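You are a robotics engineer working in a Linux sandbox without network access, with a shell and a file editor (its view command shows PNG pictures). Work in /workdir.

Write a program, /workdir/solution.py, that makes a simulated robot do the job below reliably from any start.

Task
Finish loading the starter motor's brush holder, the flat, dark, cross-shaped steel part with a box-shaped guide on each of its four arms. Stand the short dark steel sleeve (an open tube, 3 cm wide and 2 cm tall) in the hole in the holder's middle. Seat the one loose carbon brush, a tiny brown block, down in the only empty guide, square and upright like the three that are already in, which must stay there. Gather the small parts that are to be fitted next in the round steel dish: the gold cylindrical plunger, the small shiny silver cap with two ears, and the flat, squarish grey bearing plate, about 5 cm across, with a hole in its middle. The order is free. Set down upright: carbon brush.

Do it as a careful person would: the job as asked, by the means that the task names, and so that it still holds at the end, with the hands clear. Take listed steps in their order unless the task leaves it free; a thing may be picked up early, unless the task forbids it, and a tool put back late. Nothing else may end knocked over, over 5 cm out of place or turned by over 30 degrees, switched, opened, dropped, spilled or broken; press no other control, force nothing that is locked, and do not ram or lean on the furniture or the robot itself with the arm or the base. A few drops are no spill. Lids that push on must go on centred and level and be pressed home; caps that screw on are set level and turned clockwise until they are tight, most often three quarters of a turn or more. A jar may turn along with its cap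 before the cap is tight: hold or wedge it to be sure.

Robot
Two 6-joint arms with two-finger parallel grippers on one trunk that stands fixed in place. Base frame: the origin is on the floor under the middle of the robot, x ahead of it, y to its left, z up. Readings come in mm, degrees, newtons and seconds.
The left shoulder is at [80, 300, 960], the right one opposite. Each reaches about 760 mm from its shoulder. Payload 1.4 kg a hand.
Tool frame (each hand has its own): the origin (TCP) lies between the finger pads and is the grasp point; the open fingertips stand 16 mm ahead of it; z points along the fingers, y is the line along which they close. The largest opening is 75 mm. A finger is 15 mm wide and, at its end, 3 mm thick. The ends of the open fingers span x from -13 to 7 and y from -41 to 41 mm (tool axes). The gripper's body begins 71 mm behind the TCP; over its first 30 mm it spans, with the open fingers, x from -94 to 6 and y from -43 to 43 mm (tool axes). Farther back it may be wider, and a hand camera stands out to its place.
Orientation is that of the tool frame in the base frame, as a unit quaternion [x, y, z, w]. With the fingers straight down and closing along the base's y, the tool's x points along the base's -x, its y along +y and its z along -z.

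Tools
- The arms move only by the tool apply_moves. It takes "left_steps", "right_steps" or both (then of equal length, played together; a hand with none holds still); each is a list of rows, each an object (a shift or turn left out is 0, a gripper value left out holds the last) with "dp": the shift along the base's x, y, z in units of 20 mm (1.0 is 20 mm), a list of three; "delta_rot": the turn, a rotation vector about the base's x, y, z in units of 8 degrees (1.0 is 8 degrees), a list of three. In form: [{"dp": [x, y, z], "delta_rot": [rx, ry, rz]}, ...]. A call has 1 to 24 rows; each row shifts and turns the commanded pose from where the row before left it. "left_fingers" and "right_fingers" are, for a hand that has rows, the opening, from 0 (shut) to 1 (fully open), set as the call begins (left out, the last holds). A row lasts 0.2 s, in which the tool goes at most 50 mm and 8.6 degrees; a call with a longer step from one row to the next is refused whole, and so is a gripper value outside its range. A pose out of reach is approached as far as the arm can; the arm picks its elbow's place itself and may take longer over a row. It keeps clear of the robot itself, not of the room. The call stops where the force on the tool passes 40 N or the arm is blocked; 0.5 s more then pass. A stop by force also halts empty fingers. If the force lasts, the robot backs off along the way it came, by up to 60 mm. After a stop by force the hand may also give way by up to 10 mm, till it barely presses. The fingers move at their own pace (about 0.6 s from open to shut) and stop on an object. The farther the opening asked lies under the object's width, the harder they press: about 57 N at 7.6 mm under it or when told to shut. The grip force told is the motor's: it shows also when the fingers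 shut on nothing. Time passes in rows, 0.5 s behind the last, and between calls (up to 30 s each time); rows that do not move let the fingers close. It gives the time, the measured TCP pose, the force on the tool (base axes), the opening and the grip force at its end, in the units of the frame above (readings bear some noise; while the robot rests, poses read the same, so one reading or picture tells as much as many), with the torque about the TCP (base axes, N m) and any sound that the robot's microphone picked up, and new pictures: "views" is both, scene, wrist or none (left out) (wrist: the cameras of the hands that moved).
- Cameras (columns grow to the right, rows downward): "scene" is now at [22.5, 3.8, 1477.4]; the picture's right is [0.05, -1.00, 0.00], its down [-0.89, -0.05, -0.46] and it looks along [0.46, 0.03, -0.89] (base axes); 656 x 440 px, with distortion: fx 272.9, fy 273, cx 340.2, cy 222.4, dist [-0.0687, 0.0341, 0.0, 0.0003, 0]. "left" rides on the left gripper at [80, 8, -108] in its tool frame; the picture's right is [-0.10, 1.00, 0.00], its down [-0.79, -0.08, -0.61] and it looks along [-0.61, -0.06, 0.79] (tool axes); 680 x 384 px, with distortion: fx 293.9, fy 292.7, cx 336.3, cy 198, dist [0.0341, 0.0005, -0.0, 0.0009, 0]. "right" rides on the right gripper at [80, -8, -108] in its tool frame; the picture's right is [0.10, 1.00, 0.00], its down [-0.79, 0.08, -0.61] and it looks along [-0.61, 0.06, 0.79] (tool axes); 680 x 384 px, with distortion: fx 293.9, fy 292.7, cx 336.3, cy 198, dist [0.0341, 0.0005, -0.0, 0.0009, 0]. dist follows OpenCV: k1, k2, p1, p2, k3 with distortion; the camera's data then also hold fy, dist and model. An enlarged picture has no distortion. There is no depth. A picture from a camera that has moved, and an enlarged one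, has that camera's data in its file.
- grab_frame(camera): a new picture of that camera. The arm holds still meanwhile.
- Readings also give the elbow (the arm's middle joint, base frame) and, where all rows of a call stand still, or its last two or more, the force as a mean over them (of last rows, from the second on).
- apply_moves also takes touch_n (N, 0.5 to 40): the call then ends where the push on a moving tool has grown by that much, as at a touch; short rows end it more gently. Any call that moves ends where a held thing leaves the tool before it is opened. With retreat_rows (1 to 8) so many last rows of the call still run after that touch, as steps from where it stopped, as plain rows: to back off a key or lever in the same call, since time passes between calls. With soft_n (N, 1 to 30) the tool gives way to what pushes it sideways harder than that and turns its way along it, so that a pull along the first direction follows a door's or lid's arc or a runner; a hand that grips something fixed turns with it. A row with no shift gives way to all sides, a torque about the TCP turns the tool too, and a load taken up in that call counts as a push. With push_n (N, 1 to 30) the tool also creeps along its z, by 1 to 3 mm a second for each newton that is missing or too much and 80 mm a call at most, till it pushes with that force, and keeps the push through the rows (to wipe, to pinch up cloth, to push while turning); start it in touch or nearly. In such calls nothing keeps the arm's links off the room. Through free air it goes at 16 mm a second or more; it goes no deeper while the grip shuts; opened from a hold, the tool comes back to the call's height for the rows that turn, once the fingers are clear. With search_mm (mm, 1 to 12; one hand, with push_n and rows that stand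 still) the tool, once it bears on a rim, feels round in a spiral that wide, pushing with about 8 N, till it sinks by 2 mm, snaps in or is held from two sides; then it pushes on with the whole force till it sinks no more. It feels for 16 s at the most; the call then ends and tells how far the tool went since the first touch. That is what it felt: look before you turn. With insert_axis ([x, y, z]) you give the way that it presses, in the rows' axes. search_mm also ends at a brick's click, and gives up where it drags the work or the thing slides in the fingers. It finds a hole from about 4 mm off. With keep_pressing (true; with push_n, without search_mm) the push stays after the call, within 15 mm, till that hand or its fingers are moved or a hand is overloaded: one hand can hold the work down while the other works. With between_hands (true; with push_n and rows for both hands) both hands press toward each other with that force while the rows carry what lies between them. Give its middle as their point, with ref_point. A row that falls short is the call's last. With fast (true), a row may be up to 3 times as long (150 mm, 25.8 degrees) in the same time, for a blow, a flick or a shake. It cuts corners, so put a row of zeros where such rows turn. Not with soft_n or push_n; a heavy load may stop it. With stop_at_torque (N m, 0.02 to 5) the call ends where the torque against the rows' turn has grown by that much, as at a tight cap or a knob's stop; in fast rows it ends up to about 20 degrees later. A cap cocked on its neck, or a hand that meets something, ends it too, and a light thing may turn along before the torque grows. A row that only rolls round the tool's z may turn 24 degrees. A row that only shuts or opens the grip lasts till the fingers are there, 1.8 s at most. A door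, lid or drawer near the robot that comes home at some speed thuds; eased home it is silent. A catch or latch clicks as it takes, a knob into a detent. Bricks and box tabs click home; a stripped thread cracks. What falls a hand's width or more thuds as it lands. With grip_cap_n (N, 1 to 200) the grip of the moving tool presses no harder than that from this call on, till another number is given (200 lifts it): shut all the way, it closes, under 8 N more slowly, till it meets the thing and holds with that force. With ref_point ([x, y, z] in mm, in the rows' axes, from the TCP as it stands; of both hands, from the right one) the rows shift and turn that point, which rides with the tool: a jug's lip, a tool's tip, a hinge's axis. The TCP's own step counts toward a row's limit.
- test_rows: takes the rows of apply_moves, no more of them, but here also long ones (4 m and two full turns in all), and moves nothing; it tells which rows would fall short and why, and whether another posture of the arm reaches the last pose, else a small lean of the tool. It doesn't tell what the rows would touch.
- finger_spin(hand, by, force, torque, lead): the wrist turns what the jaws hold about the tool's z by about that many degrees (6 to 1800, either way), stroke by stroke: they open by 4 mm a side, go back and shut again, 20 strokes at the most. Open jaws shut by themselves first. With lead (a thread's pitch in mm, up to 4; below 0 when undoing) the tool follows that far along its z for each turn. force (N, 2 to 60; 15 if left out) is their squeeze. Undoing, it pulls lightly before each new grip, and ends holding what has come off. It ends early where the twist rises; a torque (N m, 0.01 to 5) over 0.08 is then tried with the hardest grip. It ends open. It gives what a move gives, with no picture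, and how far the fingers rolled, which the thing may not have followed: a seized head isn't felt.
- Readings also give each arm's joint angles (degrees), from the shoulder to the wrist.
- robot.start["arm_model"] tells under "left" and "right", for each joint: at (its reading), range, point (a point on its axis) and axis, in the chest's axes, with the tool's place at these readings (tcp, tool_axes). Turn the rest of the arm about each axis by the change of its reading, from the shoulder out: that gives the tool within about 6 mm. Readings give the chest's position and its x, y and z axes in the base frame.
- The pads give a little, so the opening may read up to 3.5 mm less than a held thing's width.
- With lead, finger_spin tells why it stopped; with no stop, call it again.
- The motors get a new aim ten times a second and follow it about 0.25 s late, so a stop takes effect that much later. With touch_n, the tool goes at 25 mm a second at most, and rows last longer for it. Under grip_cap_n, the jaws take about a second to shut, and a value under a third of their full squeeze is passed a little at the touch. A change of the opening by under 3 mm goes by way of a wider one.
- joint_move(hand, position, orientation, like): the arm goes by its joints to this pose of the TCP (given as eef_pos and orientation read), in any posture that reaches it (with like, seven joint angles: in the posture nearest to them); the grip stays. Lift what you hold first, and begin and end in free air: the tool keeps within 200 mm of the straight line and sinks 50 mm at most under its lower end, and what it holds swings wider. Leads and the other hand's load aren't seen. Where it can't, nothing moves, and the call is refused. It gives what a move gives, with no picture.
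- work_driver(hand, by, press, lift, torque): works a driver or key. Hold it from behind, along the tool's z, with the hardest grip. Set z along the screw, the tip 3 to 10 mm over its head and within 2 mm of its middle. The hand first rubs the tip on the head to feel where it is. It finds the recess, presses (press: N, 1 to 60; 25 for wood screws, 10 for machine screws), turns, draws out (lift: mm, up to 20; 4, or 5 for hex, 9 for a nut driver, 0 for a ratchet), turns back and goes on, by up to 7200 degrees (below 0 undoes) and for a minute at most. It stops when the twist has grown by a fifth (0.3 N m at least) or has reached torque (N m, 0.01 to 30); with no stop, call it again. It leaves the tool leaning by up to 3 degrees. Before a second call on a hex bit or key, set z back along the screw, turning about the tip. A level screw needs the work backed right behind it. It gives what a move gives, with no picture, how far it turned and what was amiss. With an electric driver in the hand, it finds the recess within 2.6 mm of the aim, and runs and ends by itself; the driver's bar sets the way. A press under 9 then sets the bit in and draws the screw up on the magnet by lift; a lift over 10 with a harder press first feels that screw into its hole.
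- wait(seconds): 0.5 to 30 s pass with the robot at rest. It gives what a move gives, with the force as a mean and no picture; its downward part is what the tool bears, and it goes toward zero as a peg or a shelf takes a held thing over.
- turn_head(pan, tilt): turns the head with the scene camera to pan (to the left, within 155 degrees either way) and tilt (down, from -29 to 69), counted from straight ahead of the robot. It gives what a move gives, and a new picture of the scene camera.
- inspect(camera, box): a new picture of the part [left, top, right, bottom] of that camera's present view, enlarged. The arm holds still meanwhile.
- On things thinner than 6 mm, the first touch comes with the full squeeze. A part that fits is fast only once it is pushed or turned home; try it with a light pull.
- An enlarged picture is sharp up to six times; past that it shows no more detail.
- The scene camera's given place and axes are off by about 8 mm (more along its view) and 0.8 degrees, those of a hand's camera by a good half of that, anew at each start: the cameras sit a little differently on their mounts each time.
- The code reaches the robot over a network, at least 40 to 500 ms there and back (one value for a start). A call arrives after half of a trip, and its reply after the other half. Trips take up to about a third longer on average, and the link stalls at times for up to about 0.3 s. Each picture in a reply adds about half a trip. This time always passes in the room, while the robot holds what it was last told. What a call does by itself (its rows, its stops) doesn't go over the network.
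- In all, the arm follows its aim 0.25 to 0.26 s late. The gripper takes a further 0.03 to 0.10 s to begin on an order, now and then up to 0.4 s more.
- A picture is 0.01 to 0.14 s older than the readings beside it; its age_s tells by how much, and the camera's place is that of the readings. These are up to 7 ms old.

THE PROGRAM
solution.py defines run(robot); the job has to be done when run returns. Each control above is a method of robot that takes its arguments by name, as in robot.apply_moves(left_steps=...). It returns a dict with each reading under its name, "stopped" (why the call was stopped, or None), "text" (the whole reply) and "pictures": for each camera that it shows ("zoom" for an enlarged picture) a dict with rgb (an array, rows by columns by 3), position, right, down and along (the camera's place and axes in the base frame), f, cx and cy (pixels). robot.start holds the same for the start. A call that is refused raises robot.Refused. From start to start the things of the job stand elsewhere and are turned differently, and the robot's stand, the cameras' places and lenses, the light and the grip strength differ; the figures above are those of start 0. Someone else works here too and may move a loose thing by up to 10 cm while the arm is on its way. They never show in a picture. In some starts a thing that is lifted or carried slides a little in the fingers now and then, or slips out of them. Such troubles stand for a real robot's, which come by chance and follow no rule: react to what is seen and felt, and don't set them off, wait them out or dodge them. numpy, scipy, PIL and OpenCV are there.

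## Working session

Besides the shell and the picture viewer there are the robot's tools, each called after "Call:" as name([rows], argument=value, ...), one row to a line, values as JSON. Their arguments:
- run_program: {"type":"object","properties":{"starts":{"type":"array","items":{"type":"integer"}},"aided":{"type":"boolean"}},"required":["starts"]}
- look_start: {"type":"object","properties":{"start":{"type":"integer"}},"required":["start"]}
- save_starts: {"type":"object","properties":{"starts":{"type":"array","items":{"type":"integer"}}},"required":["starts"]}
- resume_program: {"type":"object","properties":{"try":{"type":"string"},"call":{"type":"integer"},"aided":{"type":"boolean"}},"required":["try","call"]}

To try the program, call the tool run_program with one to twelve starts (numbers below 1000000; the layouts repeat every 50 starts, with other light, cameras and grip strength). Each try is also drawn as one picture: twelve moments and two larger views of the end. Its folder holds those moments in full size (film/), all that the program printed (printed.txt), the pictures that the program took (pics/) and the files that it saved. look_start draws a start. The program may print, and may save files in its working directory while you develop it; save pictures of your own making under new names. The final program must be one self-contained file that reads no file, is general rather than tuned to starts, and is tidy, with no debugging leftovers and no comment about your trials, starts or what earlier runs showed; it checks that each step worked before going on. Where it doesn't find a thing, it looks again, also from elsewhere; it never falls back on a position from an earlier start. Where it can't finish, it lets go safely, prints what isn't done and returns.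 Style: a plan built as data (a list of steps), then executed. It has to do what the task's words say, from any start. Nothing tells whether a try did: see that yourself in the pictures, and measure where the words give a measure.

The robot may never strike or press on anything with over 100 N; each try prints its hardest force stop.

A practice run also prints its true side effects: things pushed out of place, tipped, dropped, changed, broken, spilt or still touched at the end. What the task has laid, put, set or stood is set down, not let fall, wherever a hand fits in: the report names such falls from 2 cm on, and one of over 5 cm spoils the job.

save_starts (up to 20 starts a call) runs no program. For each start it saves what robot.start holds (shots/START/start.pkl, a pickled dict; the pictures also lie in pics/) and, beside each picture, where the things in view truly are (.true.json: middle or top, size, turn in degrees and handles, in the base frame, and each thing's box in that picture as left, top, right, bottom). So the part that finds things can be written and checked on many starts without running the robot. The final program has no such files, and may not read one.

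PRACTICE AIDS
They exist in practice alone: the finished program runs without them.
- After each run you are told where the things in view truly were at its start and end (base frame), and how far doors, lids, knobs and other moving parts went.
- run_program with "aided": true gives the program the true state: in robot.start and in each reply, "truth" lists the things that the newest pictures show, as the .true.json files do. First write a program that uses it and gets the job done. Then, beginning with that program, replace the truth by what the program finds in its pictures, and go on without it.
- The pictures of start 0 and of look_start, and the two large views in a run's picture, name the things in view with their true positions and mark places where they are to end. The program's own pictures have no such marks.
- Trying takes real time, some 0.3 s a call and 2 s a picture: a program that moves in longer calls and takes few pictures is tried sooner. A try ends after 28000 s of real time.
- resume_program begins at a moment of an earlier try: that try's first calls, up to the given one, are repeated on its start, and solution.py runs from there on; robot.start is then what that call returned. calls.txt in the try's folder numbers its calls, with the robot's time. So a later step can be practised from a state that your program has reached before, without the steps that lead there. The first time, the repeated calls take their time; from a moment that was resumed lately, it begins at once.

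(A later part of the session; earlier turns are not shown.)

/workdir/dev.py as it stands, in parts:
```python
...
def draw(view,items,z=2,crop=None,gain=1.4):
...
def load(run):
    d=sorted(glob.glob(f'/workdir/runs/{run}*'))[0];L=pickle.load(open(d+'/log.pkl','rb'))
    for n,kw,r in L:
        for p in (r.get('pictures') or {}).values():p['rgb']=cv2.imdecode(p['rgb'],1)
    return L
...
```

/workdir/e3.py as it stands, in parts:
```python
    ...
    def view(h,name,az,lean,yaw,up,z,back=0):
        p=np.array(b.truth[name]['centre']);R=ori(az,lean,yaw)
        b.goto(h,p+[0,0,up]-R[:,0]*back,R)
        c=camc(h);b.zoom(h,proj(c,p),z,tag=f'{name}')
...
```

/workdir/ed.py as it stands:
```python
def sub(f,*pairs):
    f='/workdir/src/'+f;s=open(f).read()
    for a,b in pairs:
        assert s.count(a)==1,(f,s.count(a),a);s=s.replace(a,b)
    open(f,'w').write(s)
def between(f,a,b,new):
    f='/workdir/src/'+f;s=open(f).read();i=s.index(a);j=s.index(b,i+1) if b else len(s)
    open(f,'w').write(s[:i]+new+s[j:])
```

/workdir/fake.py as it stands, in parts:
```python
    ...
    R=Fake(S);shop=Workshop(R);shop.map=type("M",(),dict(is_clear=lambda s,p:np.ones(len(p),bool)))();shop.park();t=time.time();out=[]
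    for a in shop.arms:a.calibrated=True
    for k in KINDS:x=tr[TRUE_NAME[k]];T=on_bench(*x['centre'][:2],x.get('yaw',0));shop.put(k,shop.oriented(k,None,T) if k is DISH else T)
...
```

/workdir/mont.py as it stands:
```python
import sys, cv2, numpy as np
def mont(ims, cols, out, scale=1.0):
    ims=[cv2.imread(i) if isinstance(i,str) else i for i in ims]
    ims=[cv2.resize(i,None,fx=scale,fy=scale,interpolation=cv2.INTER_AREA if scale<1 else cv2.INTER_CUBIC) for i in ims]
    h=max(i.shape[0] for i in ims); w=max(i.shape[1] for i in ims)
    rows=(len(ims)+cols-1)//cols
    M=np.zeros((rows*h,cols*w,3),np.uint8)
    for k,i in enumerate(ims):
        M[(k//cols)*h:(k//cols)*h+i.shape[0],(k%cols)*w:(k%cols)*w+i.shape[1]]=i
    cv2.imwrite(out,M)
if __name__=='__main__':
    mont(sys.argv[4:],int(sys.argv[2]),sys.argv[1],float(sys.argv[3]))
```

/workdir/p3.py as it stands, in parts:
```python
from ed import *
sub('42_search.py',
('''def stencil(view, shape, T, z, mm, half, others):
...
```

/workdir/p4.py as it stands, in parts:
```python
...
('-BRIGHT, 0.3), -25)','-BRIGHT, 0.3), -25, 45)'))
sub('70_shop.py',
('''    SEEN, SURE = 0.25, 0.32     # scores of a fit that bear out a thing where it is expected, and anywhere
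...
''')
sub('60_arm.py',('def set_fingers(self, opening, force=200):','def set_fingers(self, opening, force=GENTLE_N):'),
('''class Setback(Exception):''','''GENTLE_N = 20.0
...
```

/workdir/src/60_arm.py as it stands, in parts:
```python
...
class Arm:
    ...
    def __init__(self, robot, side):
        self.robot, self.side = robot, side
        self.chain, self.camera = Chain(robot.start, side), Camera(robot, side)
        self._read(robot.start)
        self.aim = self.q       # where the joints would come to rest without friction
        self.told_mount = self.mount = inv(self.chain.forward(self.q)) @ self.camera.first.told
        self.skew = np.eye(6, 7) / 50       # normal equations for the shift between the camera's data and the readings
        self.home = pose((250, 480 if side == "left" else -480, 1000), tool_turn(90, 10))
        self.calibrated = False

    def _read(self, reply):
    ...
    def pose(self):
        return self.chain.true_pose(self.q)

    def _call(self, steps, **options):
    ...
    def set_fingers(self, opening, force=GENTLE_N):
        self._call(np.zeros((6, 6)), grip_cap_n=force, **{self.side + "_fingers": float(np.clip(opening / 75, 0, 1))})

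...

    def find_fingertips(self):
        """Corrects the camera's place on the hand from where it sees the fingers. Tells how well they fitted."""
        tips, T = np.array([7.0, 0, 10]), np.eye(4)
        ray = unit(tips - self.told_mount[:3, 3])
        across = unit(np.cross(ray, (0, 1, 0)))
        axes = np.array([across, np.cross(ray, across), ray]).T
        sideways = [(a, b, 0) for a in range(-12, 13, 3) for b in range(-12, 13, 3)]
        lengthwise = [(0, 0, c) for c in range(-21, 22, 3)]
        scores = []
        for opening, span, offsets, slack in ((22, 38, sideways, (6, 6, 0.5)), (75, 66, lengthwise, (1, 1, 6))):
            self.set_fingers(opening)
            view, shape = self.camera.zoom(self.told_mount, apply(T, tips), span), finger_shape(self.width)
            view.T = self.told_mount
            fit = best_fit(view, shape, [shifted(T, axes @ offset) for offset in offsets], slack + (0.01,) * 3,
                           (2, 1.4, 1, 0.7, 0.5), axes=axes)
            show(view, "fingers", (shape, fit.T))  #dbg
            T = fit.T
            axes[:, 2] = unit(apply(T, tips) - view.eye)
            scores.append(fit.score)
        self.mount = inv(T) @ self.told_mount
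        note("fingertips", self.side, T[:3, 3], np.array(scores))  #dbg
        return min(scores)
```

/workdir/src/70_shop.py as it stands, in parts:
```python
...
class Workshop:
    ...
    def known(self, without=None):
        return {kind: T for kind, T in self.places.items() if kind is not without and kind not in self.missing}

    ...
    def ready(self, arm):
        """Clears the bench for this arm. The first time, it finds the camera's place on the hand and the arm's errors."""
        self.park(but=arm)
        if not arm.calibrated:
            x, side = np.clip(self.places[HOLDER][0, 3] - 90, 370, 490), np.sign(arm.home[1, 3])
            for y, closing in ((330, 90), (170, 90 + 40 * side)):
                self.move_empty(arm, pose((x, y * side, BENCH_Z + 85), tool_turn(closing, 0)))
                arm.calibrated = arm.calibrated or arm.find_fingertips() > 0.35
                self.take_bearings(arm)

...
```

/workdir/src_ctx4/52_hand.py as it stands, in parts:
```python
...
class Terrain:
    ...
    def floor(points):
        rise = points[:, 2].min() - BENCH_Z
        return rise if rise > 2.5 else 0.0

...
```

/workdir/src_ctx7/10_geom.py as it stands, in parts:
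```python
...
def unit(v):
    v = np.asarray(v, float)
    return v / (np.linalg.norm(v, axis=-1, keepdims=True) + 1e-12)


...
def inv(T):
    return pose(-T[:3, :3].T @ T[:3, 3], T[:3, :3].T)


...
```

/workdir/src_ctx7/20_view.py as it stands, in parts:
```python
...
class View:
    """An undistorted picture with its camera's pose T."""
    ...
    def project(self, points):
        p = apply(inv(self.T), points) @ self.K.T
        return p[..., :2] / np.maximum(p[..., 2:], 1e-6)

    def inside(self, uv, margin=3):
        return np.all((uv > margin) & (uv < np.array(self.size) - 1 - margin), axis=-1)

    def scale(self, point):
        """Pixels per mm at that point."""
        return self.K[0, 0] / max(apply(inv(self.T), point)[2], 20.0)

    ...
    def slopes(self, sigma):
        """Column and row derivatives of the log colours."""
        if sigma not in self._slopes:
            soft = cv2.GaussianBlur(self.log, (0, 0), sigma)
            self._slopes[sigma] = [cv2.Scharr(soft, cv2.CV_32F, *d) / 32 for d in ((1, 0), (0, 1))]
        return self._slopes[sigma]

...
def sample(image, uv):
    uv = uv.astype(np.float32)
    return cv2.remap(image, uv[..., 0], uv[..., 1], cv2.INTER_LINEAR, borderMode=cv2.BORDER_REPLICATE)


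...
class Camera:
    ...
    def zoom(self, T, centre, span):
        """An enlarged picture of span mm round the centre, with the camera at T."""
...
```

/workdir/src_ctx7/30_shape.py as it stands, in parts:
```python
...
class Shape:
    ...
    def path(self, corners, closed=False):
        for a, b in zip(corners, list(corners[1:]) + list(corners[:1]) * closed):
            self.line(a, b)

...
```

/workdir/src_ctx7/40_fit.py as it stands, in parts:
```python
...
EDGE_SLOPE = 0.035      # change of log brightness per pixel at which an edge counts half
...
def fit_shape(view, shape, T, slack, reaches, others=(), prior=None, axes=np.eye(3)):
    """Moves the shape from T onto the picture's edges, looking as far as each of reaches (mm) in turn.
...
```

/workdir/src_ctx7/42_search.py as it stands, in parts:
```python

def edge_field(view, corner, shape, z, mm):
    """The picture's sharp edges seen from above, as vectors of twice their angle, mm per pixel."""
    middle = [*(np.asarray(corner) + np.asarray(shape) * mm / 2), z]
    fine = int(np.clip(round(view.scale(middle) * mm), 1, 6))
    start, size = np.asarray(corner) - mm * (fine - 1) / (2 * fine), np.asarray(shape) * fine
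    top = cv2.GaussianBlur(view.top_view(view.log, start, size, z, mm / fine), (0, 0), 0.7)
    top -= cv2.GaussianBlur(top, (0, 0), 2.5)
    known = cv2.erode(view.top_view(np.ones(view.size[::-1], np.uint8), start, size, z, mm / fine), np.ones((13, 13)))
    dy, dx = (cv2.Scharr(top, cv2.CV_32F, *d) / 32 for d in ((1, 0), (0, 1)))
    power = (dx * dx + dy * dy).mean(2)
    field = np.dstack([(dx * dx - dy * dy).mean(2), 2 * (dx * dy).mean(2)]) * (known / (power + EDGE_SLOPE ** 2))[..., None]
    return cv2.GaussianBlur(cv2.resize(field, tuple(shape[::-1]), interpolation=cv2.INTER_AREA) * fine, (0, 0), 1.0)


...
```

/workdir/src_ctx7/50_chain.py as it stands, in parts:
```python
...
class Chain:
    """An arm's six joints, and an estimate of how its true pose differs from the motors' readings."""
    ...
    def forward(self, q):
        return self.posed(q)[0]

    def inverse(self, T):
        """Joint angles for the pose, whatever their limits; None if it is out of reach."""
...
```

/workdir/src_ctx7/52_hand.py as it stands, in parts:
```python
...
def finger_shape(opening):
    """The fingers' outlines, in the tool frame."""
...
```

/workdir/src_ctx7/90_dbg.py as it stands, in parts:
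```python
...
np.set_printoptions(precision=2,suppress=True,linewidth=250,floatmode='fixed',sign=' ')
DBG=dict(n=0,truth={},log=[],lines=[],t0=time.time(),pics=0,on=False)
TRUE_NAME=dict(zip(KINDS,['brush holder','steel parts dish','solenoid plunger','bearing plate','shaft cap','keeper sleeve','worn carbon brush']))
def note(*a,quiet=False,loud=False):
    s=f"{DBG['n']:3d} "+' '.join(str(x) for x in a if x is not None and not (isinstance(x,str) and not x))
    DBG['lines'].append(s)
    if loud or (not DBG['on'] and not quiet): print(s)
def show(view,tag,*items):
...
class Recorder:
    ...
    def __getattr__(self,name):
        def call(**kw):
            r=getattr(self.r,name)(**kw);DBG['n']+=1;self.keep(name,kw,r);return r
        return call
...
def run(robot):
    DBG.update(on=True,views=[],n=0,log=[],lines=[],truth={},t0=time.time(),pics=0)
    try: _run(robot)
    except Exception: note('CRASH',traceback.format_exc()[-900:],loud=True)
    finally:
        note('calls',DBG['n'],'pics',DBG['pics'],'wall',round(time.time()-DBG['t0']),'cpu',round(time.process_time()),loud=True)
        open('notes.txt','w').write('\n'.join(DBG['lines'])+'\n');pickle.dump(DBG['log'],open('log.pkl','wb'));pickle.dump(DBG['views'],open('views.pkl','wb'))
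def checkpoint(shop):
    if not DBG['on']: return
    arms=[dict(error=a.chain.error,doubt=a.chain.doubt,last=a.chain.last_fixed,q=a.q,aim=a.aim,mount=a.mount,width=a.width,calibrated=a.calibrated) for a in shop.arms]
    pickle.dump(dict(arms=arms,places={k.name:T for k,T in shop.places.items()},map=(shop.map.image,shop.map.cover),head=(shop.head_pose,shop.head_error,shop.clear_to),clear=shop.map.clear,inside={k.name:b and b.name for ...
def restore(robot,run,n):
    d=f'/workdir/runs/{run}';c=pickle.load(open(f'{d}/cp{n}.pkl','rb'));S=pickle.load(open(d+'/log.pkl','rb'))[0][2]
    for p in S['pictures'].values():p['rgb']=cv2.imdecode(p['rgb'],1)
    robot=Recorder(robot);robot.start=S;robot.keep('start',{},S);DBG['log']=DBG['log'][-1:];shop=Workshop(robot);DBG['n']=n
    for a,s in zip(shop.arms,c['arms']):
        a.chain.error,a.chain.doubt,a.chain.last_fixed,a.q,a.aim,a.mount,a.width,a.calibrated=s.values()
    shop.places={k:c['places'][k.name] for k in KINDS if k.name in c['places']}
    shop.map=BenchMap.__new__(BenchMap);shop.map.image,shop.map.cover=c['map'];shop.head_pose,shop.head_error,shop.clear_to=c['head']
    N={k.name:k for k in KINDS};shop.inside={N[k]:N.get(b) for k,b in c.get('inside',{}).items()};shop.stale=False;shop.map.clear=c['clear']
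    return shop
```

View /workdir/v/a.jpg

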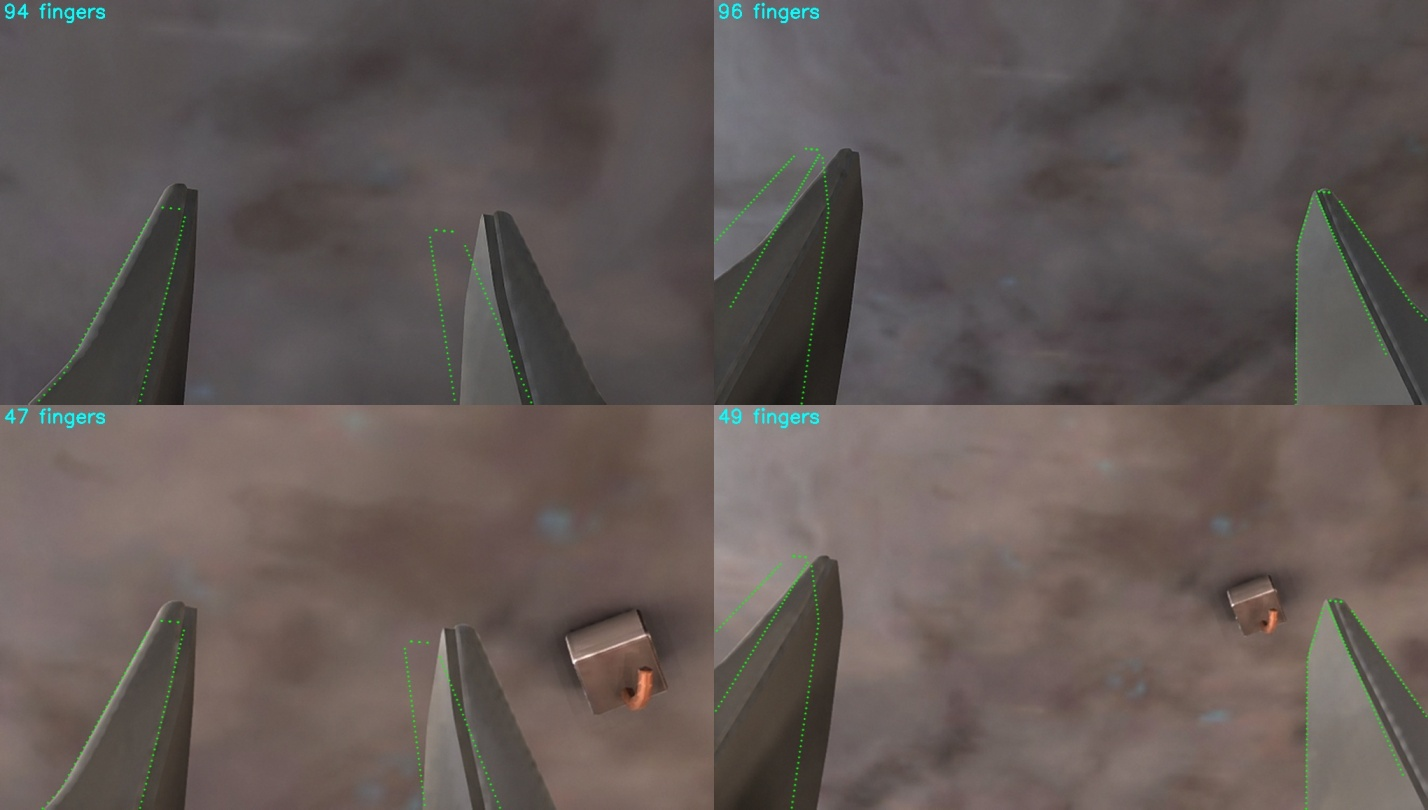

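```bash
cd /workdir; cat dev.py; grep -h fingertips runs/0{14,15,17,20,23}_*/notes.txt | awk '{$1="";$2="";print}' | sort | cut -c1-60 | paste - - | head -40
```

```text
import glob,pickle,os
for _f in sorted(glob.glob('/workdir/src/*.py')): exec(compile(open(_f).read(),_f,'exec'))
from mont import mont
np.set_printoptions(precision=2,suppress=True,linewidth=200,floatmode='fixed',sign=' ')
def draw(view,items,z=2,crop=None,gain=1.4):
    im=cv2.resize(cv2.convertScaleAbs(view.rgb[...,::-1],alpha=gain),None,fx=z,fy=z,interpolation=cv2.INTER_CUBIC);allp=[]
    for it,col in zip(items,[(0,255,0),(0,255,255),(255,255,0),(255,0,255),(0,0,255),(255,128,0)]*3):
        P=it[0].seen(it[1],view.eye,it[2] if len(it)>2 else ())[0]
        if not len(P):continue
        uv=(view.project(P)+.5)*z-.5;allp.append(uv)
        for u,v in uv:
            if abs(u)<1e4 and abs(v)<1e4: cv2.circle(im,(int(u*16),int(v*16)),12,col,-1,cv2.LINE_AA,4)
    if crop:
        c=np.vstack(allp);c=(c.min(0)+c.max(0))/2
        im=cv2.getRectSubPix(im,crop,(float(c[0]),float(c[1])))
    return im
def load(run):
    d=sorted(glob.glob(f'/workdir/runs/{run}*'))[0];L=pickle.load(open(d+'/log.pkl','rb'))
    for n,kw,r in L:
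        for p in (r.get('pictures') or {}).values():p['rgb']=cv2.imdecode(p['rgb'],1)
    return L
def looks(run,tag=None,L=None):
    """yields n,tag,view,fitT,others(T list),truth for the close-ups of a run"""
    d=sorted(glob.glob(f'/workdir/runs/{run}*'))[0];L=L or pickle.load(open(d+'/log.pkl','rb'));tr={};at=[];w=[];W={}
    for n,kw,r in L:
        for t in r.get('truth') or []: tr[t['name']]=t
        W.update({k:v for k,v in r.items() if k.endswith('gripper_width')})
        at.append(dict(tr));w.append(W.get(kw.get('camera','')+'_gripper_width'))
    for n,tg,VT,T,oth in pickle.load(open(d+'/views.pkl','rb')):
        if tag and tg!=tag: continue
        p=dict(L[n][2]['pictures']['zoom']);p['rgb']=cv2.imdecode(p['rgb'],1);v=View(p);v.T=VT;v.width=w[n]
        yield n,tg,v,T,oth,at[n]
  left [ 0.15 -0.40 -7.85] [ 0.58 0.64]	  left [ 0.37 -0.48 -8.05] [ 0.54 0.64]
  left [ 1.84 2.72 -1.42] [ 0.57 0.47]	  left [ 2.27 -2.34 -7.52] [ 0.47 0.64]
  left [ 2.54 -1.91 -5.19] [ 0.53 0.69]	  left [ 2.60 0.45 -5.03] [ 0.49 0.48]
  left [ 2.63 -2.52 -7.75] [ 0.42 0.63]	  left [ 2.74 0.37 -5.20] [ 0.45 0.46]
  left [ 2.78 -3.66 -7.30] [ 0.55 0.61]	  left [-0.18 -0.05 1.28] [ 0.64 0.57]
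  left [-0.28 1.43 -1.40] [ 0.69 0.56]	  left [-0.40 -1.84 0.45] [ 0.56 0.57]
  left [-0.57 1.73 1.32] [ 0.73 0.64]	  left [-0.93 2.74 -5.11] [ 0.70 0.67]
  left [-0.99 2.08 -5.96] [ 0.52 0.54]	  left [-1.21 2.34 -6.13] [ 0.58 0.51]
  left [-1.96 2.26 -5.72] [ 0.62 0.64]	  left [-2.60 -4.43 0.72] [ 0.67 0.66]
  left [-2.77 -4.30 0.48] [ 0.63 0.65]	  left [-3.43 0.89 0.96] [ 0.56 0.53]
  left [-3.82 1.05 1.75] [ 0.54 0.53]	  left [-4.59 -1.30 2.40] [ 0.45 0.41]
  left [-4.64 0.68 -1.24] [ 0.48 0.29]	  left [-4.71 0.91 -1.66] [ 0.48 0.30]
  left [-4.86 -1.27 2.09] [ 0.41 0.39]	  left [-5.04 0.29 0.17] [ 0.55 0.59]
  left [-6.26 -0.96 -2.17] [ 0.62 0.56]	  left [-6.54 0.50 9.67] [ 0.58 0.62]
  left [-6.87 0.25 9.97] [ 0.58 0.61]	  left [-7.71 -0.75 9.11] [ 0.45 0.55]
  left [-9.04 -1.33 4.20] [ 0.63 0.56]	  left [-9.33 -1.02 2.44] [ 0.39 0.30]
  left [-9.52 -1.17 3.26] [ 0.42 0.36]	  right [ 0.87 2.30 -3.42] [ 0.67 0.64]
  right [ 1.28 -6.62 2.97] [ 0.54 0.62]	  right [ 1.43 2.08 -3.39] [ 0.69 0.65]
  right [ 1.67 -6.79 2.95] [ 0.57 0.62]	  right [ 1.78 1.86 -3.59] [ 0.68 0.67]
  right [ 3.21 1.00 -4.54] [ 0.68 0.63]	  right [ 4.62 -4.69 -13.77] [ 0.42 0.39]
  right [ 6.97 -5.82 -19.94] [ 0.46 0.38]	  right [ 7.62 -4.69 -6.76] [ 0.46 0.65]
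  right [ 7.64 -4.61 -6.74] [ 0.47 0.64]	  right [-0.99 7.94 1.73] [ 0.60 0.60]
  right [-1.08 0.55 -5.13] [ 0.64 0.67]	  right [-1.60 -1.56 -5.30] [ 0.64 0.72]
  right [-1.90 -1.56 -5.13] [ 0.67 0.72]	  right [-2.66 -1.68 3.79] [ 0.54 0.64]
  right [-2.87 1.46 0.33] [ 0.55 0.64]	  right [-2.98 -2.10 1.78] [ 0.59 0.60]
  right [-3.00 1.31 0.21] [ 0.54 0.63]	  right [-3.14 -2.31 2.01] [ 0.58 0.58]
  right [-3.59 2.96 3.95] [ 0.55 0.64]	  right [-3.90 1.89 -2.13] [ 0.61 0.70]
  right [-3.95 2.92 3.50] [ 0.52 0.63]	  right [-4.34 3.97 4.12] [ 0.66 0.70]
  right [-4.84 4.01 4.55] [ 0.59 0.65]	  right [-5.34 2.24 -0.07] [ 0.63 0.61]
  right [-5.71 0.64 -0.13] [ 0.60 0.62]	  right [-8.16 2.99 2.93] [ 0.55 0.59]
  right [-8.19 3.12 10.15] [ 0.52 0.43]	  right [-8.82 -1.96 6.48] [ 0.52 0.59]
```

```bash
cd /workdir && cat > mkfing.py <<'E'
from dev import *
out=[]
for d in sorted(glob.glob('runs/0*_start*')):
    if not os.path.exists(d+'/log.pkl') or not os.path.exists(d+'/notes.txt') or 'fingertips' not in open(d+'/notes.txt').read(): continue
    L=pickle.load(open(d+'/log.pkl','rb'));S=L[0][2]
    ns=sorted(int(os.path.basename(f)[1:].split('_')[0]) for f in glob.glob(d+'/o*_fingers.jpg'))
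    if not ns or len(L)<=ns[-1] or L[ns[0]][0]!='inspect': print('skip',d);continue
    for p in S['pictures'].values():p['rgb']=cv2.imdecode(p['rgb'],1)
    for a,b in zip(ns[::2],ns[1::2]):
        side=L[a][1]['camera'];ch=Chain(S,side)
        T=pose(S[side+'_eef_pos'],Rotation.from_quat(S[side+'_orientation']).as_matrix())
        mount=inv(ch.forward(ch.inverse(T)))@View(S['pictures'][side]).told
        out.append((d[5:],side,mount,[(L[n][2]['pictures']['zoom'],L[n-1][2][side+'_gripper_width']) for n in (a,b)]))
pickle.dump(out,open('fing.pkl','wb'));print(len(out))
E
python mkfing.py
cat > t45.py <<'E'
from dev import *
D=pickle.load(open('fing.pkl','rb'))
def views_of(rec):
    vs=[]
    for p,w in rec[3]:
        v=View(dict(p,rgb=cv2.imdecode(p['rgb'],1)));v.T=rec[2];vs.append((v,finger_shape(w)))
    return vs
def support(view,shape,shifts):
    """mean edge support of the shape under each shift"""
    du,dv=view.slopes(1.0)
    power=(du*du+dv*dv).mean(2)
    field=np.dstack([(du*du-dv*dv).mean(2),2*(du*dv).mean(2)])/(power+0.02**2)[...,None]
    s=view.scale((7,0,10))
    field=cv2.GaussianBlur(field,(0,0),0.5*s)*s/3
    uv=view.project(shape.points+shifts[:,None])
    t=unit(view.project(shape.points+shape.tangents*.1)-view.project(shape.points))
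    pat=np.c_[t[:,1]**2-t[:,0]**2,-2*t[:,0]*t[:,1]]
    val=(sample(field,uv)*pat).sum(2)*view.inside(uv)
    return val.sum(1)/np.maximum(view.inside(uv).sum(1),40)
if __name__=='__main__':
  res={}
  for i,rec in enumerate(D):
    t=time.time();vs=views_of(rec);mount=rec[2]
    ray=unit(np.array([7.,0,10])-mount[:3,3]);across=unit(np.cross(ray,(0,1,0)));axes=np.array([across,np.cross(ray,across),ray]).T
    grid=np.array(list(product(range(-14,15),range(-14,15),range(-22,23,2))),float)@axes.T
    sc=sum(support(v,s,grid) for v,s in vs)
    k=sc.argmax();far=np.linalg.norm((grid-grid[k])@axes*(1,1,.3),axis=1)>2.5
    T=pose(grid[k]);ss=[]
    for (v,s),slack in zip(vs[::-1]+vs[:1],((1,1,4),(2,2,.5))):
        f=fit_shape(v,s,T,slack+(.01,)*3,(1.4,1,.7,.5),axes=axes);T=f.T;ss.append(f.score)
    res[i]=T
    print(i,rec[0],rec[1][0],round(sc[k],2),round(sc[far].max(),2),grid[k]@axes,T[:3,3]@axes,np.array(ss),round(time.time()-t,1))
  pickle.dump(res,open('fingT.pkl','wb'))
E
python t45.py | tr -s ' ' | cut -c1-100
```

```text
72
0 011_start0 l 1.82 1.45 [ 1.00 -2.00 4.00] [ 0.79 -1.58 4.08] [ 0.59 0.65] 2.6
1 011_start0 r 1.92 1.61 [ 4.00 3.00 8.00] [ 4.34 3.37 6.88] [ 0.69 0.61] 1.9
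2 012_start0 r 2.02 1.55 [ 4.00 3.00 6.00] [ 3.97 3.34 6.36] [ 0.70 0.64] 1.6
3 013_start1 l 1.66 1.48 [ 1.00 -1.00 -2.00] [ 1.36 -1.26 -0.45] [ 0.53 0.61] 1.5
4 013_start1 r 1.93 1.65 [ 2.00 0.00 0.00] [ 2.55 -0.09 -0.75] [ 0.70 0.67] 1.5
5 013_start2 l 1.47 1.32 [ 2.00 -1.00 8.00] [ 2.30 -0.31 7.19] [ 0.47 0.60] 1.6
6 013_start2 r 1.99 1.52 [ 2.00 -4.00 -8.00] [ 1.75 -3.82 -7.69] [ 0.55 0.62] 1.5
7 013_start3 l 1.84 1.42 [-2.00 -4.00 8.00] [-1.63 -3.65 7.71] [ 0.54 0.64] 1.3
8 013_start3 r 1.88 1.47 [ 4.00 -1.00 -8.00] [ 4.39 -0.88 -7.99] [ 0.67 0.70] 1.8
9 013_start5 l 1.74 1.3 [ 2.00 1.00 -10.00] [ 1.50 1.18 -9.65] [ 0.54 0.68] 1.4
10 013_start5 r 1.94 1.52 [-0.00 0.00 6.00] [ 0.39 -0.03 4.29] [ 0.63 0.64] 1.4
11 014_start10 l 2.0 1.53 [ 3.00 -3.00 -4.00] [ 3.18 -2.75 -4.14] [ 0.67 0.69] 1.4
12 014_start10 r 2.11 1.49 [-0.00 2.00 6.00] [ 0.05 2.11 4.79] [ 0.64 0.56] 1.5
13 014_start11 l 1.65 1.42 [ 4.00 -2.00 -4.00] [ 4.68 -1.61 -4.50] [ 0.51 0.64] 1.5
14 014_start11 r 1.81 1.48 [ 0.00 -2.00 -2.00] [ 0.46 -2.02 -3.60] [ 0.65 0.67] 1.5
15 014_start13 l 1.75 1.35 [ 1.00 -2.00 12.00] [ 1.17 -1.57 12.13] [ 0.57 0.68] 1.9
16 014_start13 l 1.82 1.65 [ 1.00 -2.00 12.00] [ 0.93 -1.62 12.50] [ 0.65 0.69] 1.7
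17 014_start13 r 2.07 1.64 [ 4.00 1.00 -2.00] [ 4.12 1.37 -3.20] [ 0.72 0.67] 1.6
18 014_start14 l 1.99 1.54 [ 2.00 4.00 2.00] [ 2.15 3.93 2.04] [ 0.65 0.72] 1.4
19 014_start14 r 2.0 1.55 [ -3.00 4.00 -10.00] [-2.59 4.12 -9.89] [ 0.65 0.60] 1.5
20 014_start15 l 1.96 1.42 [ 0.00 -2.00 -0.00] [-0.33 -1.89 1.32] [ 0.65 0.75] 1.5
21 014_start15 r 1.98 1.56 [ 1.00 -3.00 14.00] [ 1.12 -2.68 14.77] [ 0.50 0.55] 1.3
22 014_start16 l 1.47 1.19 [ 3.00 1.00 4.00] [ 2.84 0.81 4.83] [ 0.39 0.50] 1.2
23 014_start4 l 1.73 1.31 [ 1.00 -2.00 -2.00] [ 0.77 -1.53 -1.28] [ 0.58 0.71] 1.4
24 014_start4 r 1.84 1.52 [ 4.00 -2.00 -0.00] [ 4.79 -1.23 0.36] [ 0.70 0.61] 1.3
25 014_start7 l 1.67 1.26 [-0.00 2.00 -6.00] [ 0.47 2.23 -5.63] [ 0.70 0.75] 1.4
26 014_start7 r 1.86 1.61 [ 5.00 -3.00 6.00] [ 4.93 -2.42 6.97] [ 0.58 0.58] 1.6
27 014_start8 l 1.86 1.46 [ 2.00 4.00 -8.00] [ 2.20 4.08 -7.69] [ 0.61 0.64] 1.8
28 014_start8 r 1.7 1.46 [ 1.00 -3.00 -6.00] [ 0.89 -2.40 -2.87] [ 0.64 0.63] 1.4
29 014_start9 l 1.43 1.27 [ 6.00 1.00 2.00] [ 6.31 0.67 1.49] [ 0.56 0.66] 1.7
30 014_start9 r 1.93 1.56 [ 5.00 -1.00 2.00] [ 5.03 -0.98 2.79] [ 0.62 0.67] 1.6
31 017_start16 l 1.56 1.28 [ 3.00 1.00 4.00] [ 2.70 0.78 4.80] [ 0.41 0.55] 1.4
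32 017_start16 r 1.88 1.58 [ 5.00 -3.00 2.00] [ 4.53 -2.33 3.19] [ 0.64 0.72] 1.3
33 017_start27 l 1.5 1.05 [-1.00 -3.00 -2.00] [-0.94 -3.07 -1.92] [ 0.46 0.59] 1.5
34 017_start27 r 1.92 1.43 [ 3.00 -1.00 -4.00] [ 3.01 -0.89 -3.55] [ 0.67 0.67] 1.3
35 019_start50 l 1.72 1.49 [ 0.00 1.00 2.00] [ 0.43 1.62 0.77] [ 0.53 0.58] 1.3
36 019_start50 r 1.84 1.42 [-1.00 -1.00 -6.00] [-0.70 -0.94 -5.71] [ 0.67 0.65] 1.5
37 019_start51 l 1.98 1.48 [ 4.00 -1.00 -2.00] [ 3.70 -0.91 -1.44] [ 0.64 0.75] 1.4
38 019_start51 r 2.06 1.58 [ 1.00 0.00 4.00] [ 0.66 0.44 5.07] [ 0.59 0.69] 1.3
39 019_start52 l 1.64 1.28 [-1.00 0.00 2.00] [-0.76 0.08 0.75] [ 0.58 0.63] 1.5
40 019_start52 r 2.08 1.56 [ 3.00 1.00 -4.00] [ 2.90 1.30 -3.99] [ 0.67 0.69] 1.5
41 019_start53 l 2.07 1.48 [ 5.00 -2.00 -4.00] [ 4.88 -1.99 -4.02] [ 0.64 0.69] 1.3
42 019_start53 r 1.82 1.38 [ 4.00 3.00 -14.00] [ 4.49 2.99 -13.83] [ 0.63 0.65] 2.1
43 019_start54 l 1.85 1.38 [ 3.00 3.00 -2.00] [ 2.91 2.96 -0.41] [ 0.65 0.66] 1.5
44 019_start54 r 1.88 1.54 [ 5.00 1.00 -8.00] [ 4.69 1.63 -5.62] [ 0.66 0.62] 1.8
45 019_start57 l 1.67 1.45 [-2.00 7.00 4.00] [-1.57 6.77 2.80] [ 0.65 0.67] 1.6
46 019_start57 r 1.8 1.46 [-2.00 -1.00 2.00] [-1.83 -0.19 3.87] [ 0.65 0.61] 1.6
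47 020_start50 l 1.73 1.54 [ 0.00 1.00 2.00] [ 0.50 1.63 0.79] [ 0.56 0.58] 1.6
48 020_start50 r 1.81 1.46 [-1.00 -1.00 -4.00] [-0.65 -0.94 -5.32] [ 0.65 0.64] 1.7
49 020_start61 l 1.74 1.6 [ 2.00 -1.00 4.00] [ 2.63 -1.27 3.20] [ 0.53 0.68] 1.8
50 020_start61 r 1.95 1.53 [ 1.00 2.00 4.00] [ 1.30 2.28 3.72] [ 0.58 0.63] 1.5
51 020_start63 l 1.75 1.42 [ 2.00 -1.00 10.00] [ 1.75 -0.79 11.78] [ 0.55 0.66] 1.6
52 020_start63 r 2.12 1.56 [-0.00 -8.00 2.00] [-0.38 -7.91 2.35] [ 0.59 0.63] 1.6
53 020_start64 l 1.91 1.52 [ 4.00 1.00 -8.00] [ 4.04 0.88 -7.27] [ 0.64 0.67] 1.3
54 020_start64 r 2.01 1.55 [ 2.00 -1.00 2.00] [ 2.43 -1.01 1.88] [ 0.64 0.58] 1.6
55 020_start66 l 1.44 1.14 [ 1.00 0.00 -8.00] [ 0.53 -0.19 -6.36] [ 0.49 0.64] 1.9
56 020_start66 r 1.75 1.48 [-3.00 6.00 0.00] [-3.15 6.69 1.44] [ 0.63 0.60] 1.8
57 020_start77 l 1.27 1.11 [ 5.00 1.00 10.00] [ 5.53 0.85 8.85] [ 0.47 0.50] 1.4
58 020_start77 r 1.95 1.65 [ 1.00 -4.00 8.00] [ 1.31 -3.50 6.76] [ 0.68 0.73] 1.3
59 023_start52 l 1.63 1.3 [-1.00 0.00 2.00] [-0.63 0.10 1.23] [ 0.57 0.65] 1.6
60 023_start52 r 1.51 1.41 [ 3.00 3.00 2.00] [ 3.12 3.41 2.71] [ 0.39 0.36] 1.5
61 023_start53 l 1.96 1.4 [ 5.00 -2.00 -4.00] [ 4.85 -1.97 -3.92] [ 0.64 0.70] 1.3
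62 023_start53 r 1.89 1.36 [ 4.00 3.00 -14.00] [ 4.28 2.98 -13.98] [ 0.64 0.68] 1.4
63 023_start61 l 1.77 1.41 [ 3.00 -1.00 2.00] [ 2.82 -1.27 3.09] [ 0.52 0.65] 1.4
64 023_start61 r 1.93 1.54 [ 1.00 2.00 4.00] [ 1.38 2.27 3.33] [ 0.59 0.64] 1.3
65 023_start64 l 1.9 1.47 [ 4.00 1.00 -8.00] [ 3.75 0.90 -7.04] [ 0.64 0.69] 1.5
66 023_start64 r 1.99 1.51 [ 2.00 -1.00 2.00] [ 2.40 -1.01 1.88] [ 0.63 0.58] 1.5
67 023_start66 l 1.47 1.19 [ 1.00 -0.00 -6.00] [ 0.65 -0.21 -5.98] [ 0.50 0.65] 1.3
68 023_start66 r 1.76 1.51 [-3.00 6.00 0.00] [-3.17 6.68 1.22] [ 0.62 0.60] 1.5
69 023_start77 l 1.32 1.15 [ 5.00 1.00 10.00] [ 5.48 0.81 8.82] [ 0.46 0.53] 1.6
70 023_start77 l 1.94 1.76 [ 5.00 1.00 10.00] [ 5.30 0.80 8.97] [ 0.58 0.69] 1.3
71 023_start77 r 1.85 1.45 [ 1.00 -4.00 6.00] [ 0.88 -3.55 6.07] [ 0.69 0.65] 1.3
```

```bash
cd /workdir && cat > t46.py <<'E'
from t45 import *
R=pickle.load(open('fingT.pkl','rb'));ims=[]
for i in (40,60,57,22):
    print(D[i][0],[w for _,w in D[i][3]])
    for v,s in views_of(D[i]): ims.append(draw(v,[(s,R[i])],z=1.2))
cv2.imwrite('v/a.jpg',np.vstack([np.hstack(ims[k:k+2]) for k in range(0,8,2)]))
L=pickle.load(open('runs/023_start52/log.pkl','rb'))
for n in range(90,98): print(n,L[n][0],{k:v for k,v in L[n][1].items() if 'steps' not in k},L[n][2].get('right_gripper_width'),L[n][2].get('clock'))
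E
python t46.py
```

```text
019_start52 [21.7, 74.8]
023_start52 [24.1, 75.3]
020_start77 [22.4, 75.0]
014_start16 [22.6, 74.8]
90 inspect {'camera': 'left', 'box': [209, 31, 461, 172]} None None
91 apply_moves {'views': 'none'} 75.3 215.2
92 apply_moves {'views': 'none'} 75.3 219.6
93 apply_moves {'views': 'none', 'grip_cap_n': 20.0, 'right_fingers': 0.29333333333333333} 24.1 225.3
94 inspect {'camera': 'right', 'box': [266, 128, 410, 209]} None None
95 apply_moves {'views': 'none', 'grip_cap_n': 20.0, 'right_fingers': 1.0} 75.3 229.6
96 inspect {'camera': 'right', 'box': [204, 109, 452, 249]} None None
97 grab_frame {'camera': 'right'} None None
```

View /workdir/v/a.jpg

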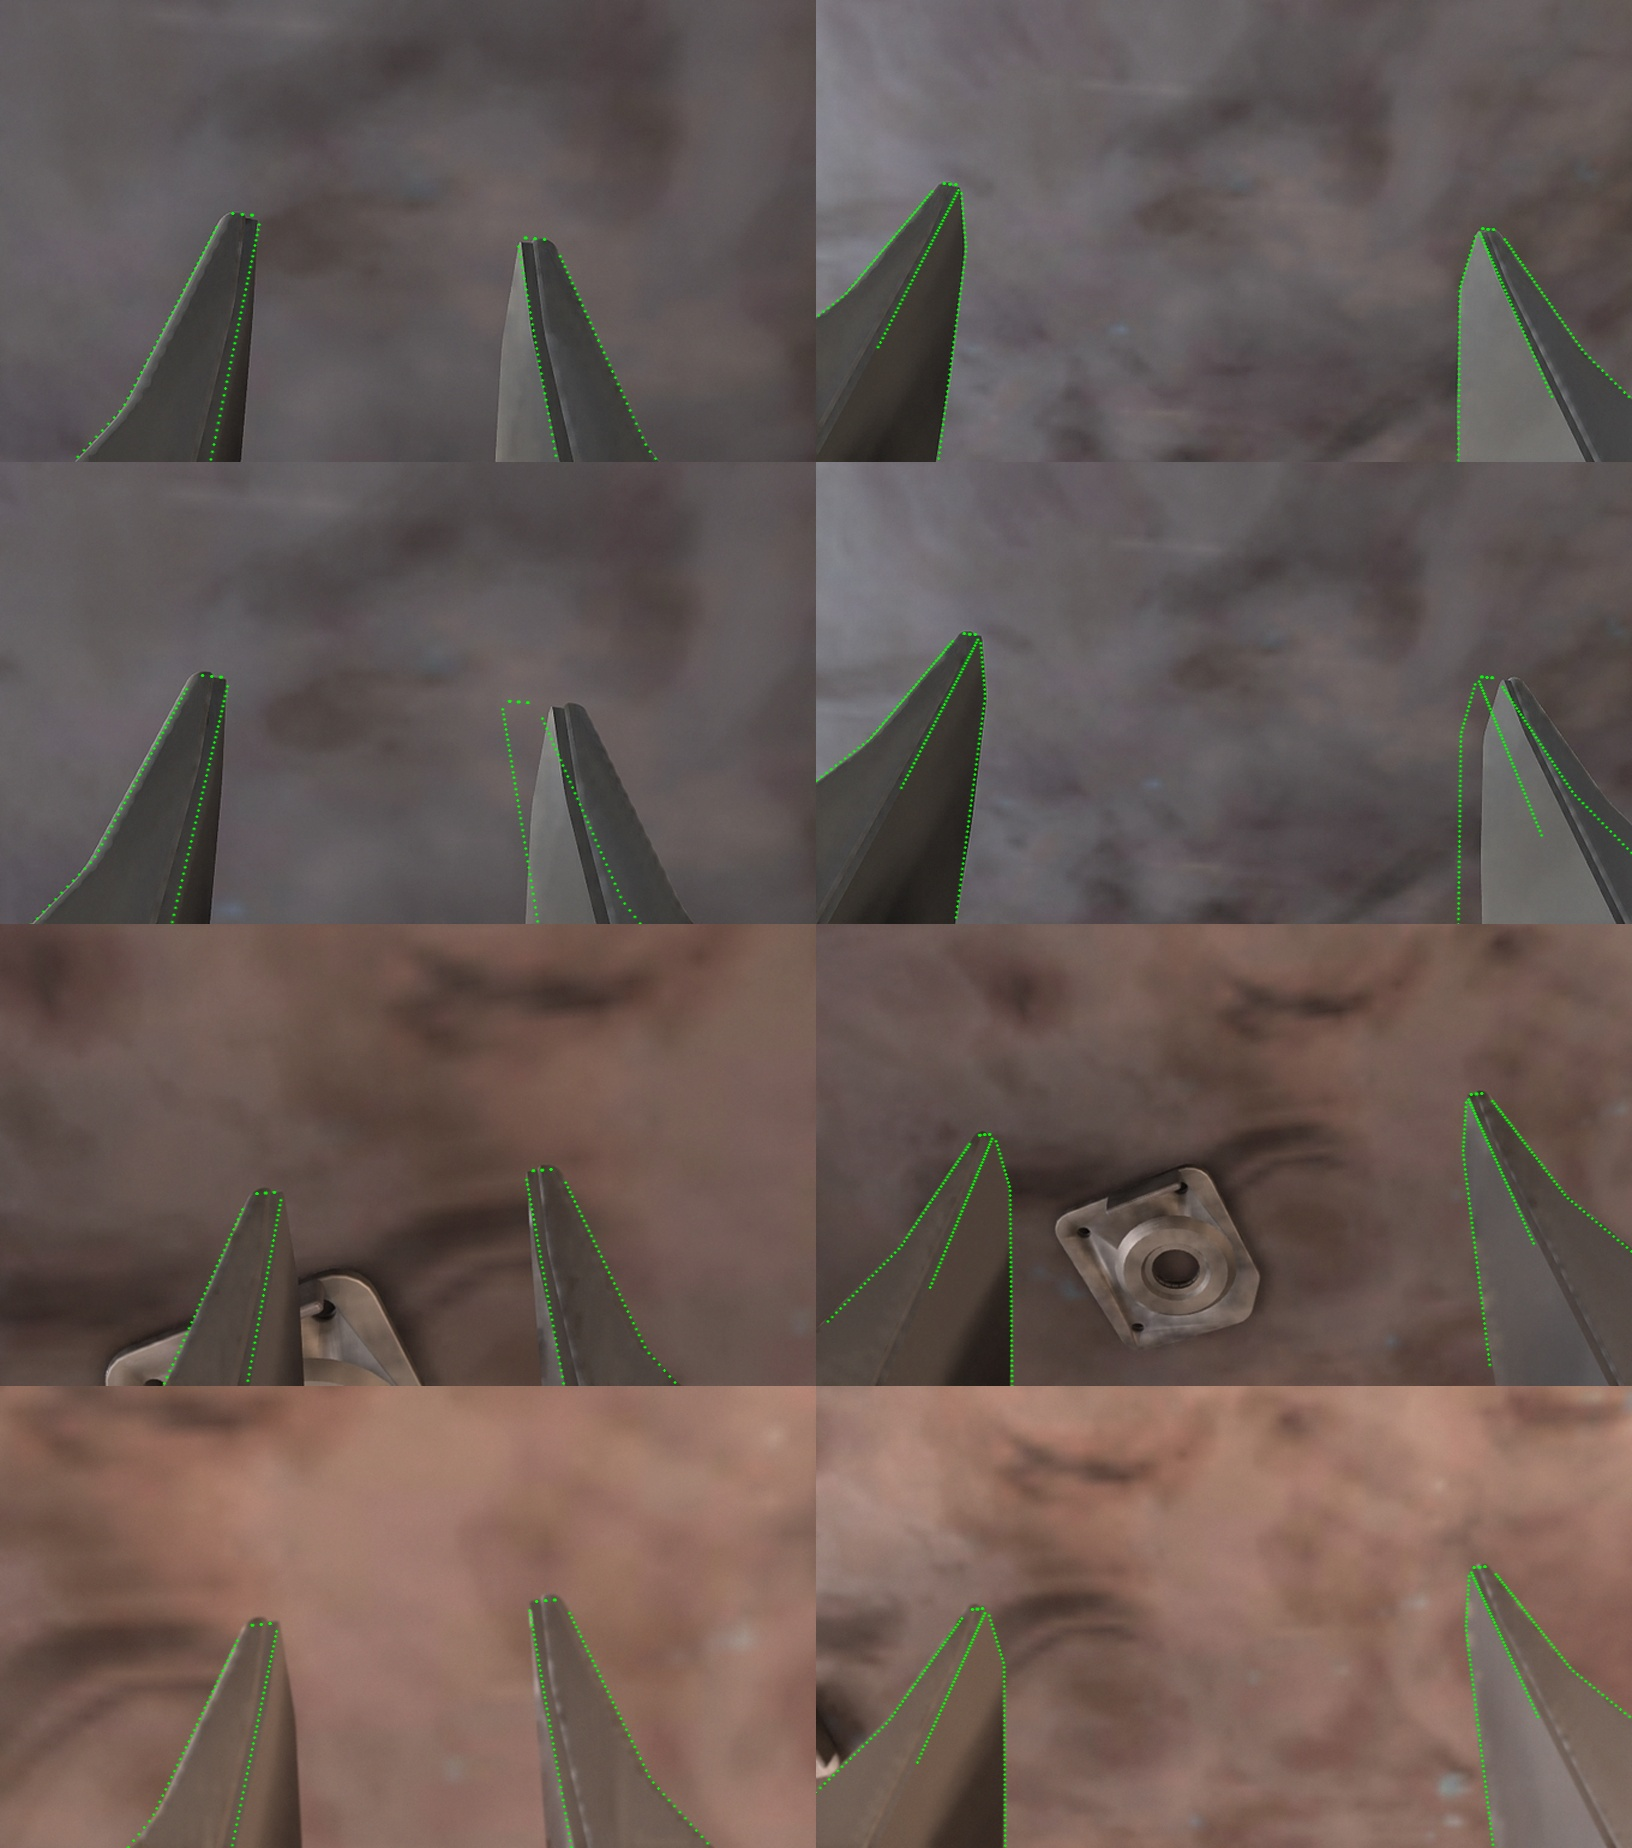

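```bash
cd /workdir && cat > p5.py <<'E'
from ed import *
between('60_arm.py','    def find_fingertips',None,'''    def find_fingertips(self):
        """Corrects the camera's place on the hand from where it sees the fingers, unless it saw them better before."""
        tips, looks = np.array([7.0, 0, 10]), []
        for opening, span in ((22, 38), (75, 66)):
            self.set_fingers(opening)
            view = self.camera.zoom(self.told_mount, tips, span)
            view.T = self.told_mount
            looks.append((view, finger_shape(self.width)))
        ray = unit(tips - self.told_mount[:3, 3])
        across = unit(np.cross(ray, (0, 1, 0)))
        axes = np.array([across, np.cross(ray, across), ray]).T
        shifts = np.array(list(product(range(-15, 16), range(-15, 16), range(-26, 27, 2)))) @ axes.T
        T, score = pose(shifts[sum(support(*look, shifts) for look in looks).argmax()]), 0.0
        # The wide opening tells the distance best, the narrow one the direction.
        for look, slack in zip(looks[::-1], ((1, 1, 4), (2, 2, 0.5))):
            fit = fit_shape(*look, T, slack + (0.01,) * 3, (1.4, 1, 0.7, 0.5), axes=axes)
            T, score = fit.T, score + fit.score / 2
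        show(looks[0][0], "fingers", (looks[0][1], T))  #dbg
        note("fingertips", self.side, T[:3, 3] @ axes, round(score, 2))  #dbg
        if score > self.mount_score:
            self.mount, self.mount_score = inv(T) @ self.told_mount, score
''')
sub('60_arm.py',('''        self.calibrated = False
''','''        self.mount_score = 0.0      # how well the fingers have been seen to fit the mount
'''),
('''        self._call(np.zeros((6, 6)), grip_cap_n=force, **{''','''        rows = np.zeros((6 + int(abs(opening - self.width) / 8), 6))
        self._call(rows, grip_cap_n=force, **{'''))
sub('70_shop.py',('''        if not arm.calibrated:
''','''        if not arm.mount_score:
'''),
('''                arm.calibrated = arm.calibrated or arm.find_fingertips() > 0.35
''','''                if arm.mount_score < 0.55:
                    arm.find_fingertips()
'''))
sub('42_search.py',('''def edge_field(view, corner''','''def doubled(du, dv, floor):
    """Slopes of colours as vectors of twice their angle, of nearly unit length where they are steeper than floor."""
    power = (du * du + dv * dv).mean(2)
    return np.dstack([(du * du - dv * dv).mean(2), 2 * (du * dv).mean(2)]) / (power + floor ** 2)[..., None]


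def support(view, shape, shifts):
    """How well the picture's edges bear the shape out, under each of the shifts."""
    field = cv2.GaussianBlur(doubled(*view.slopes(1.0), 0.02), (0, 0), 0.5 * view.scale(shape.points.mean(0)))
    along = unit(view.project(shape.points + 0.1 * shape.tangents) - view.project(shape.points))
    pattern = np.c_[along[:, 1] ** 2 - along[:, 0] ** 2, -2 * along[:, 0] * along[:, 1]]
    uv = view.project(shape.points + shifts[:, None])
    shown = view.inside(uv)
    return ((sample(field, uv) * pattern).sum(2) * shown).sum(1) / np.maximum(shown.sum(1), 40) * view.scale(shape.points.mean(0))


def edge_field(view, corner'''),
('''    dy, dx = (cv2.Scharr(top, cv2.CV_32F, *d) / 32 for d in ((1, 0), (0, 1)))
    power = (dx * dx + dy * dy).mean(2)
    field = np.dstack([(dx * dx - dy * dy).mean(2), 2 * (dx * dy).mean(2)]) * (known / (power + EDGE_SLOPE ** 2))[..., None]
''','''    field = doubled(*(cv2.Scharr(top, cv2.CV_32F, *d) / 32 for d in ((0, 1), (1, 0))), EDGE_SLOPE) * known[..., None]
'''))
sub('90_dbg.py',('''            r=getattr(self.r,name)(**kw);DBG['n']+=1;''','''            if DBG['n']>=DBG['cap']: raise KeyboardInterrupt
            r=getattr(self.r,name)(**kw);DBG['n']+=1;'''),
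("DBG=dict(n=0,","DBG=dict(cap=650,n=0,"),
("    except Exception: note('CRASH'","    except KeyboardInterrupt: note('CUT OFF',loud=True)\n    except Exception: note('CRASH'"),
("calibrated=a.calibrated","calibrated=a.mount_score"),("a.width,a.calibrated=","a.width,a.mount_score="))
E
python p5.py && sed -i 's/a.calibrated=True/a.mount_score=1/' fake.py && cat > t47.py <<'E'
from dev import *
import dev
D=pickle.load(open('fing.pkl','rb'));R=pickle.load(open('fingT.pkl','rb'));dev.note=lambda *a,**k:None
out=[]
for i,rec in enumerate(D):
    a=Arm.__new__(Arm);a.told_mount=rec[2];a.mount_score=0;a.side='x';it=iter(rec[3])
    def sf(o):
        a.p,a.width=next(it)
    a.set_fingers=sf;a.camera=type('C',(),dict(zoom=lambda s,*x:View(dict(a.p,rgb=cv2.imdecode(a.p['rgb'],1)))))()
    t=time.time();a.find_fingertips();d=np.linalg.norm((rec[2]@inv(a.mount))[:3,3]-R[i][:3,3]);out.append((d,a.mount_score))
    if d>.5:print(i,d,a.mount_score)
print(np.sort(np.array(out)[:,1])[:12],time.time()-t)
E
python t47.py
```

```text
[ 0.37  0.45  0.48  0.49  0.50  0.53  0.53  0.54  0.56  0.56  0.57  0.57] 1.913858413696289
```

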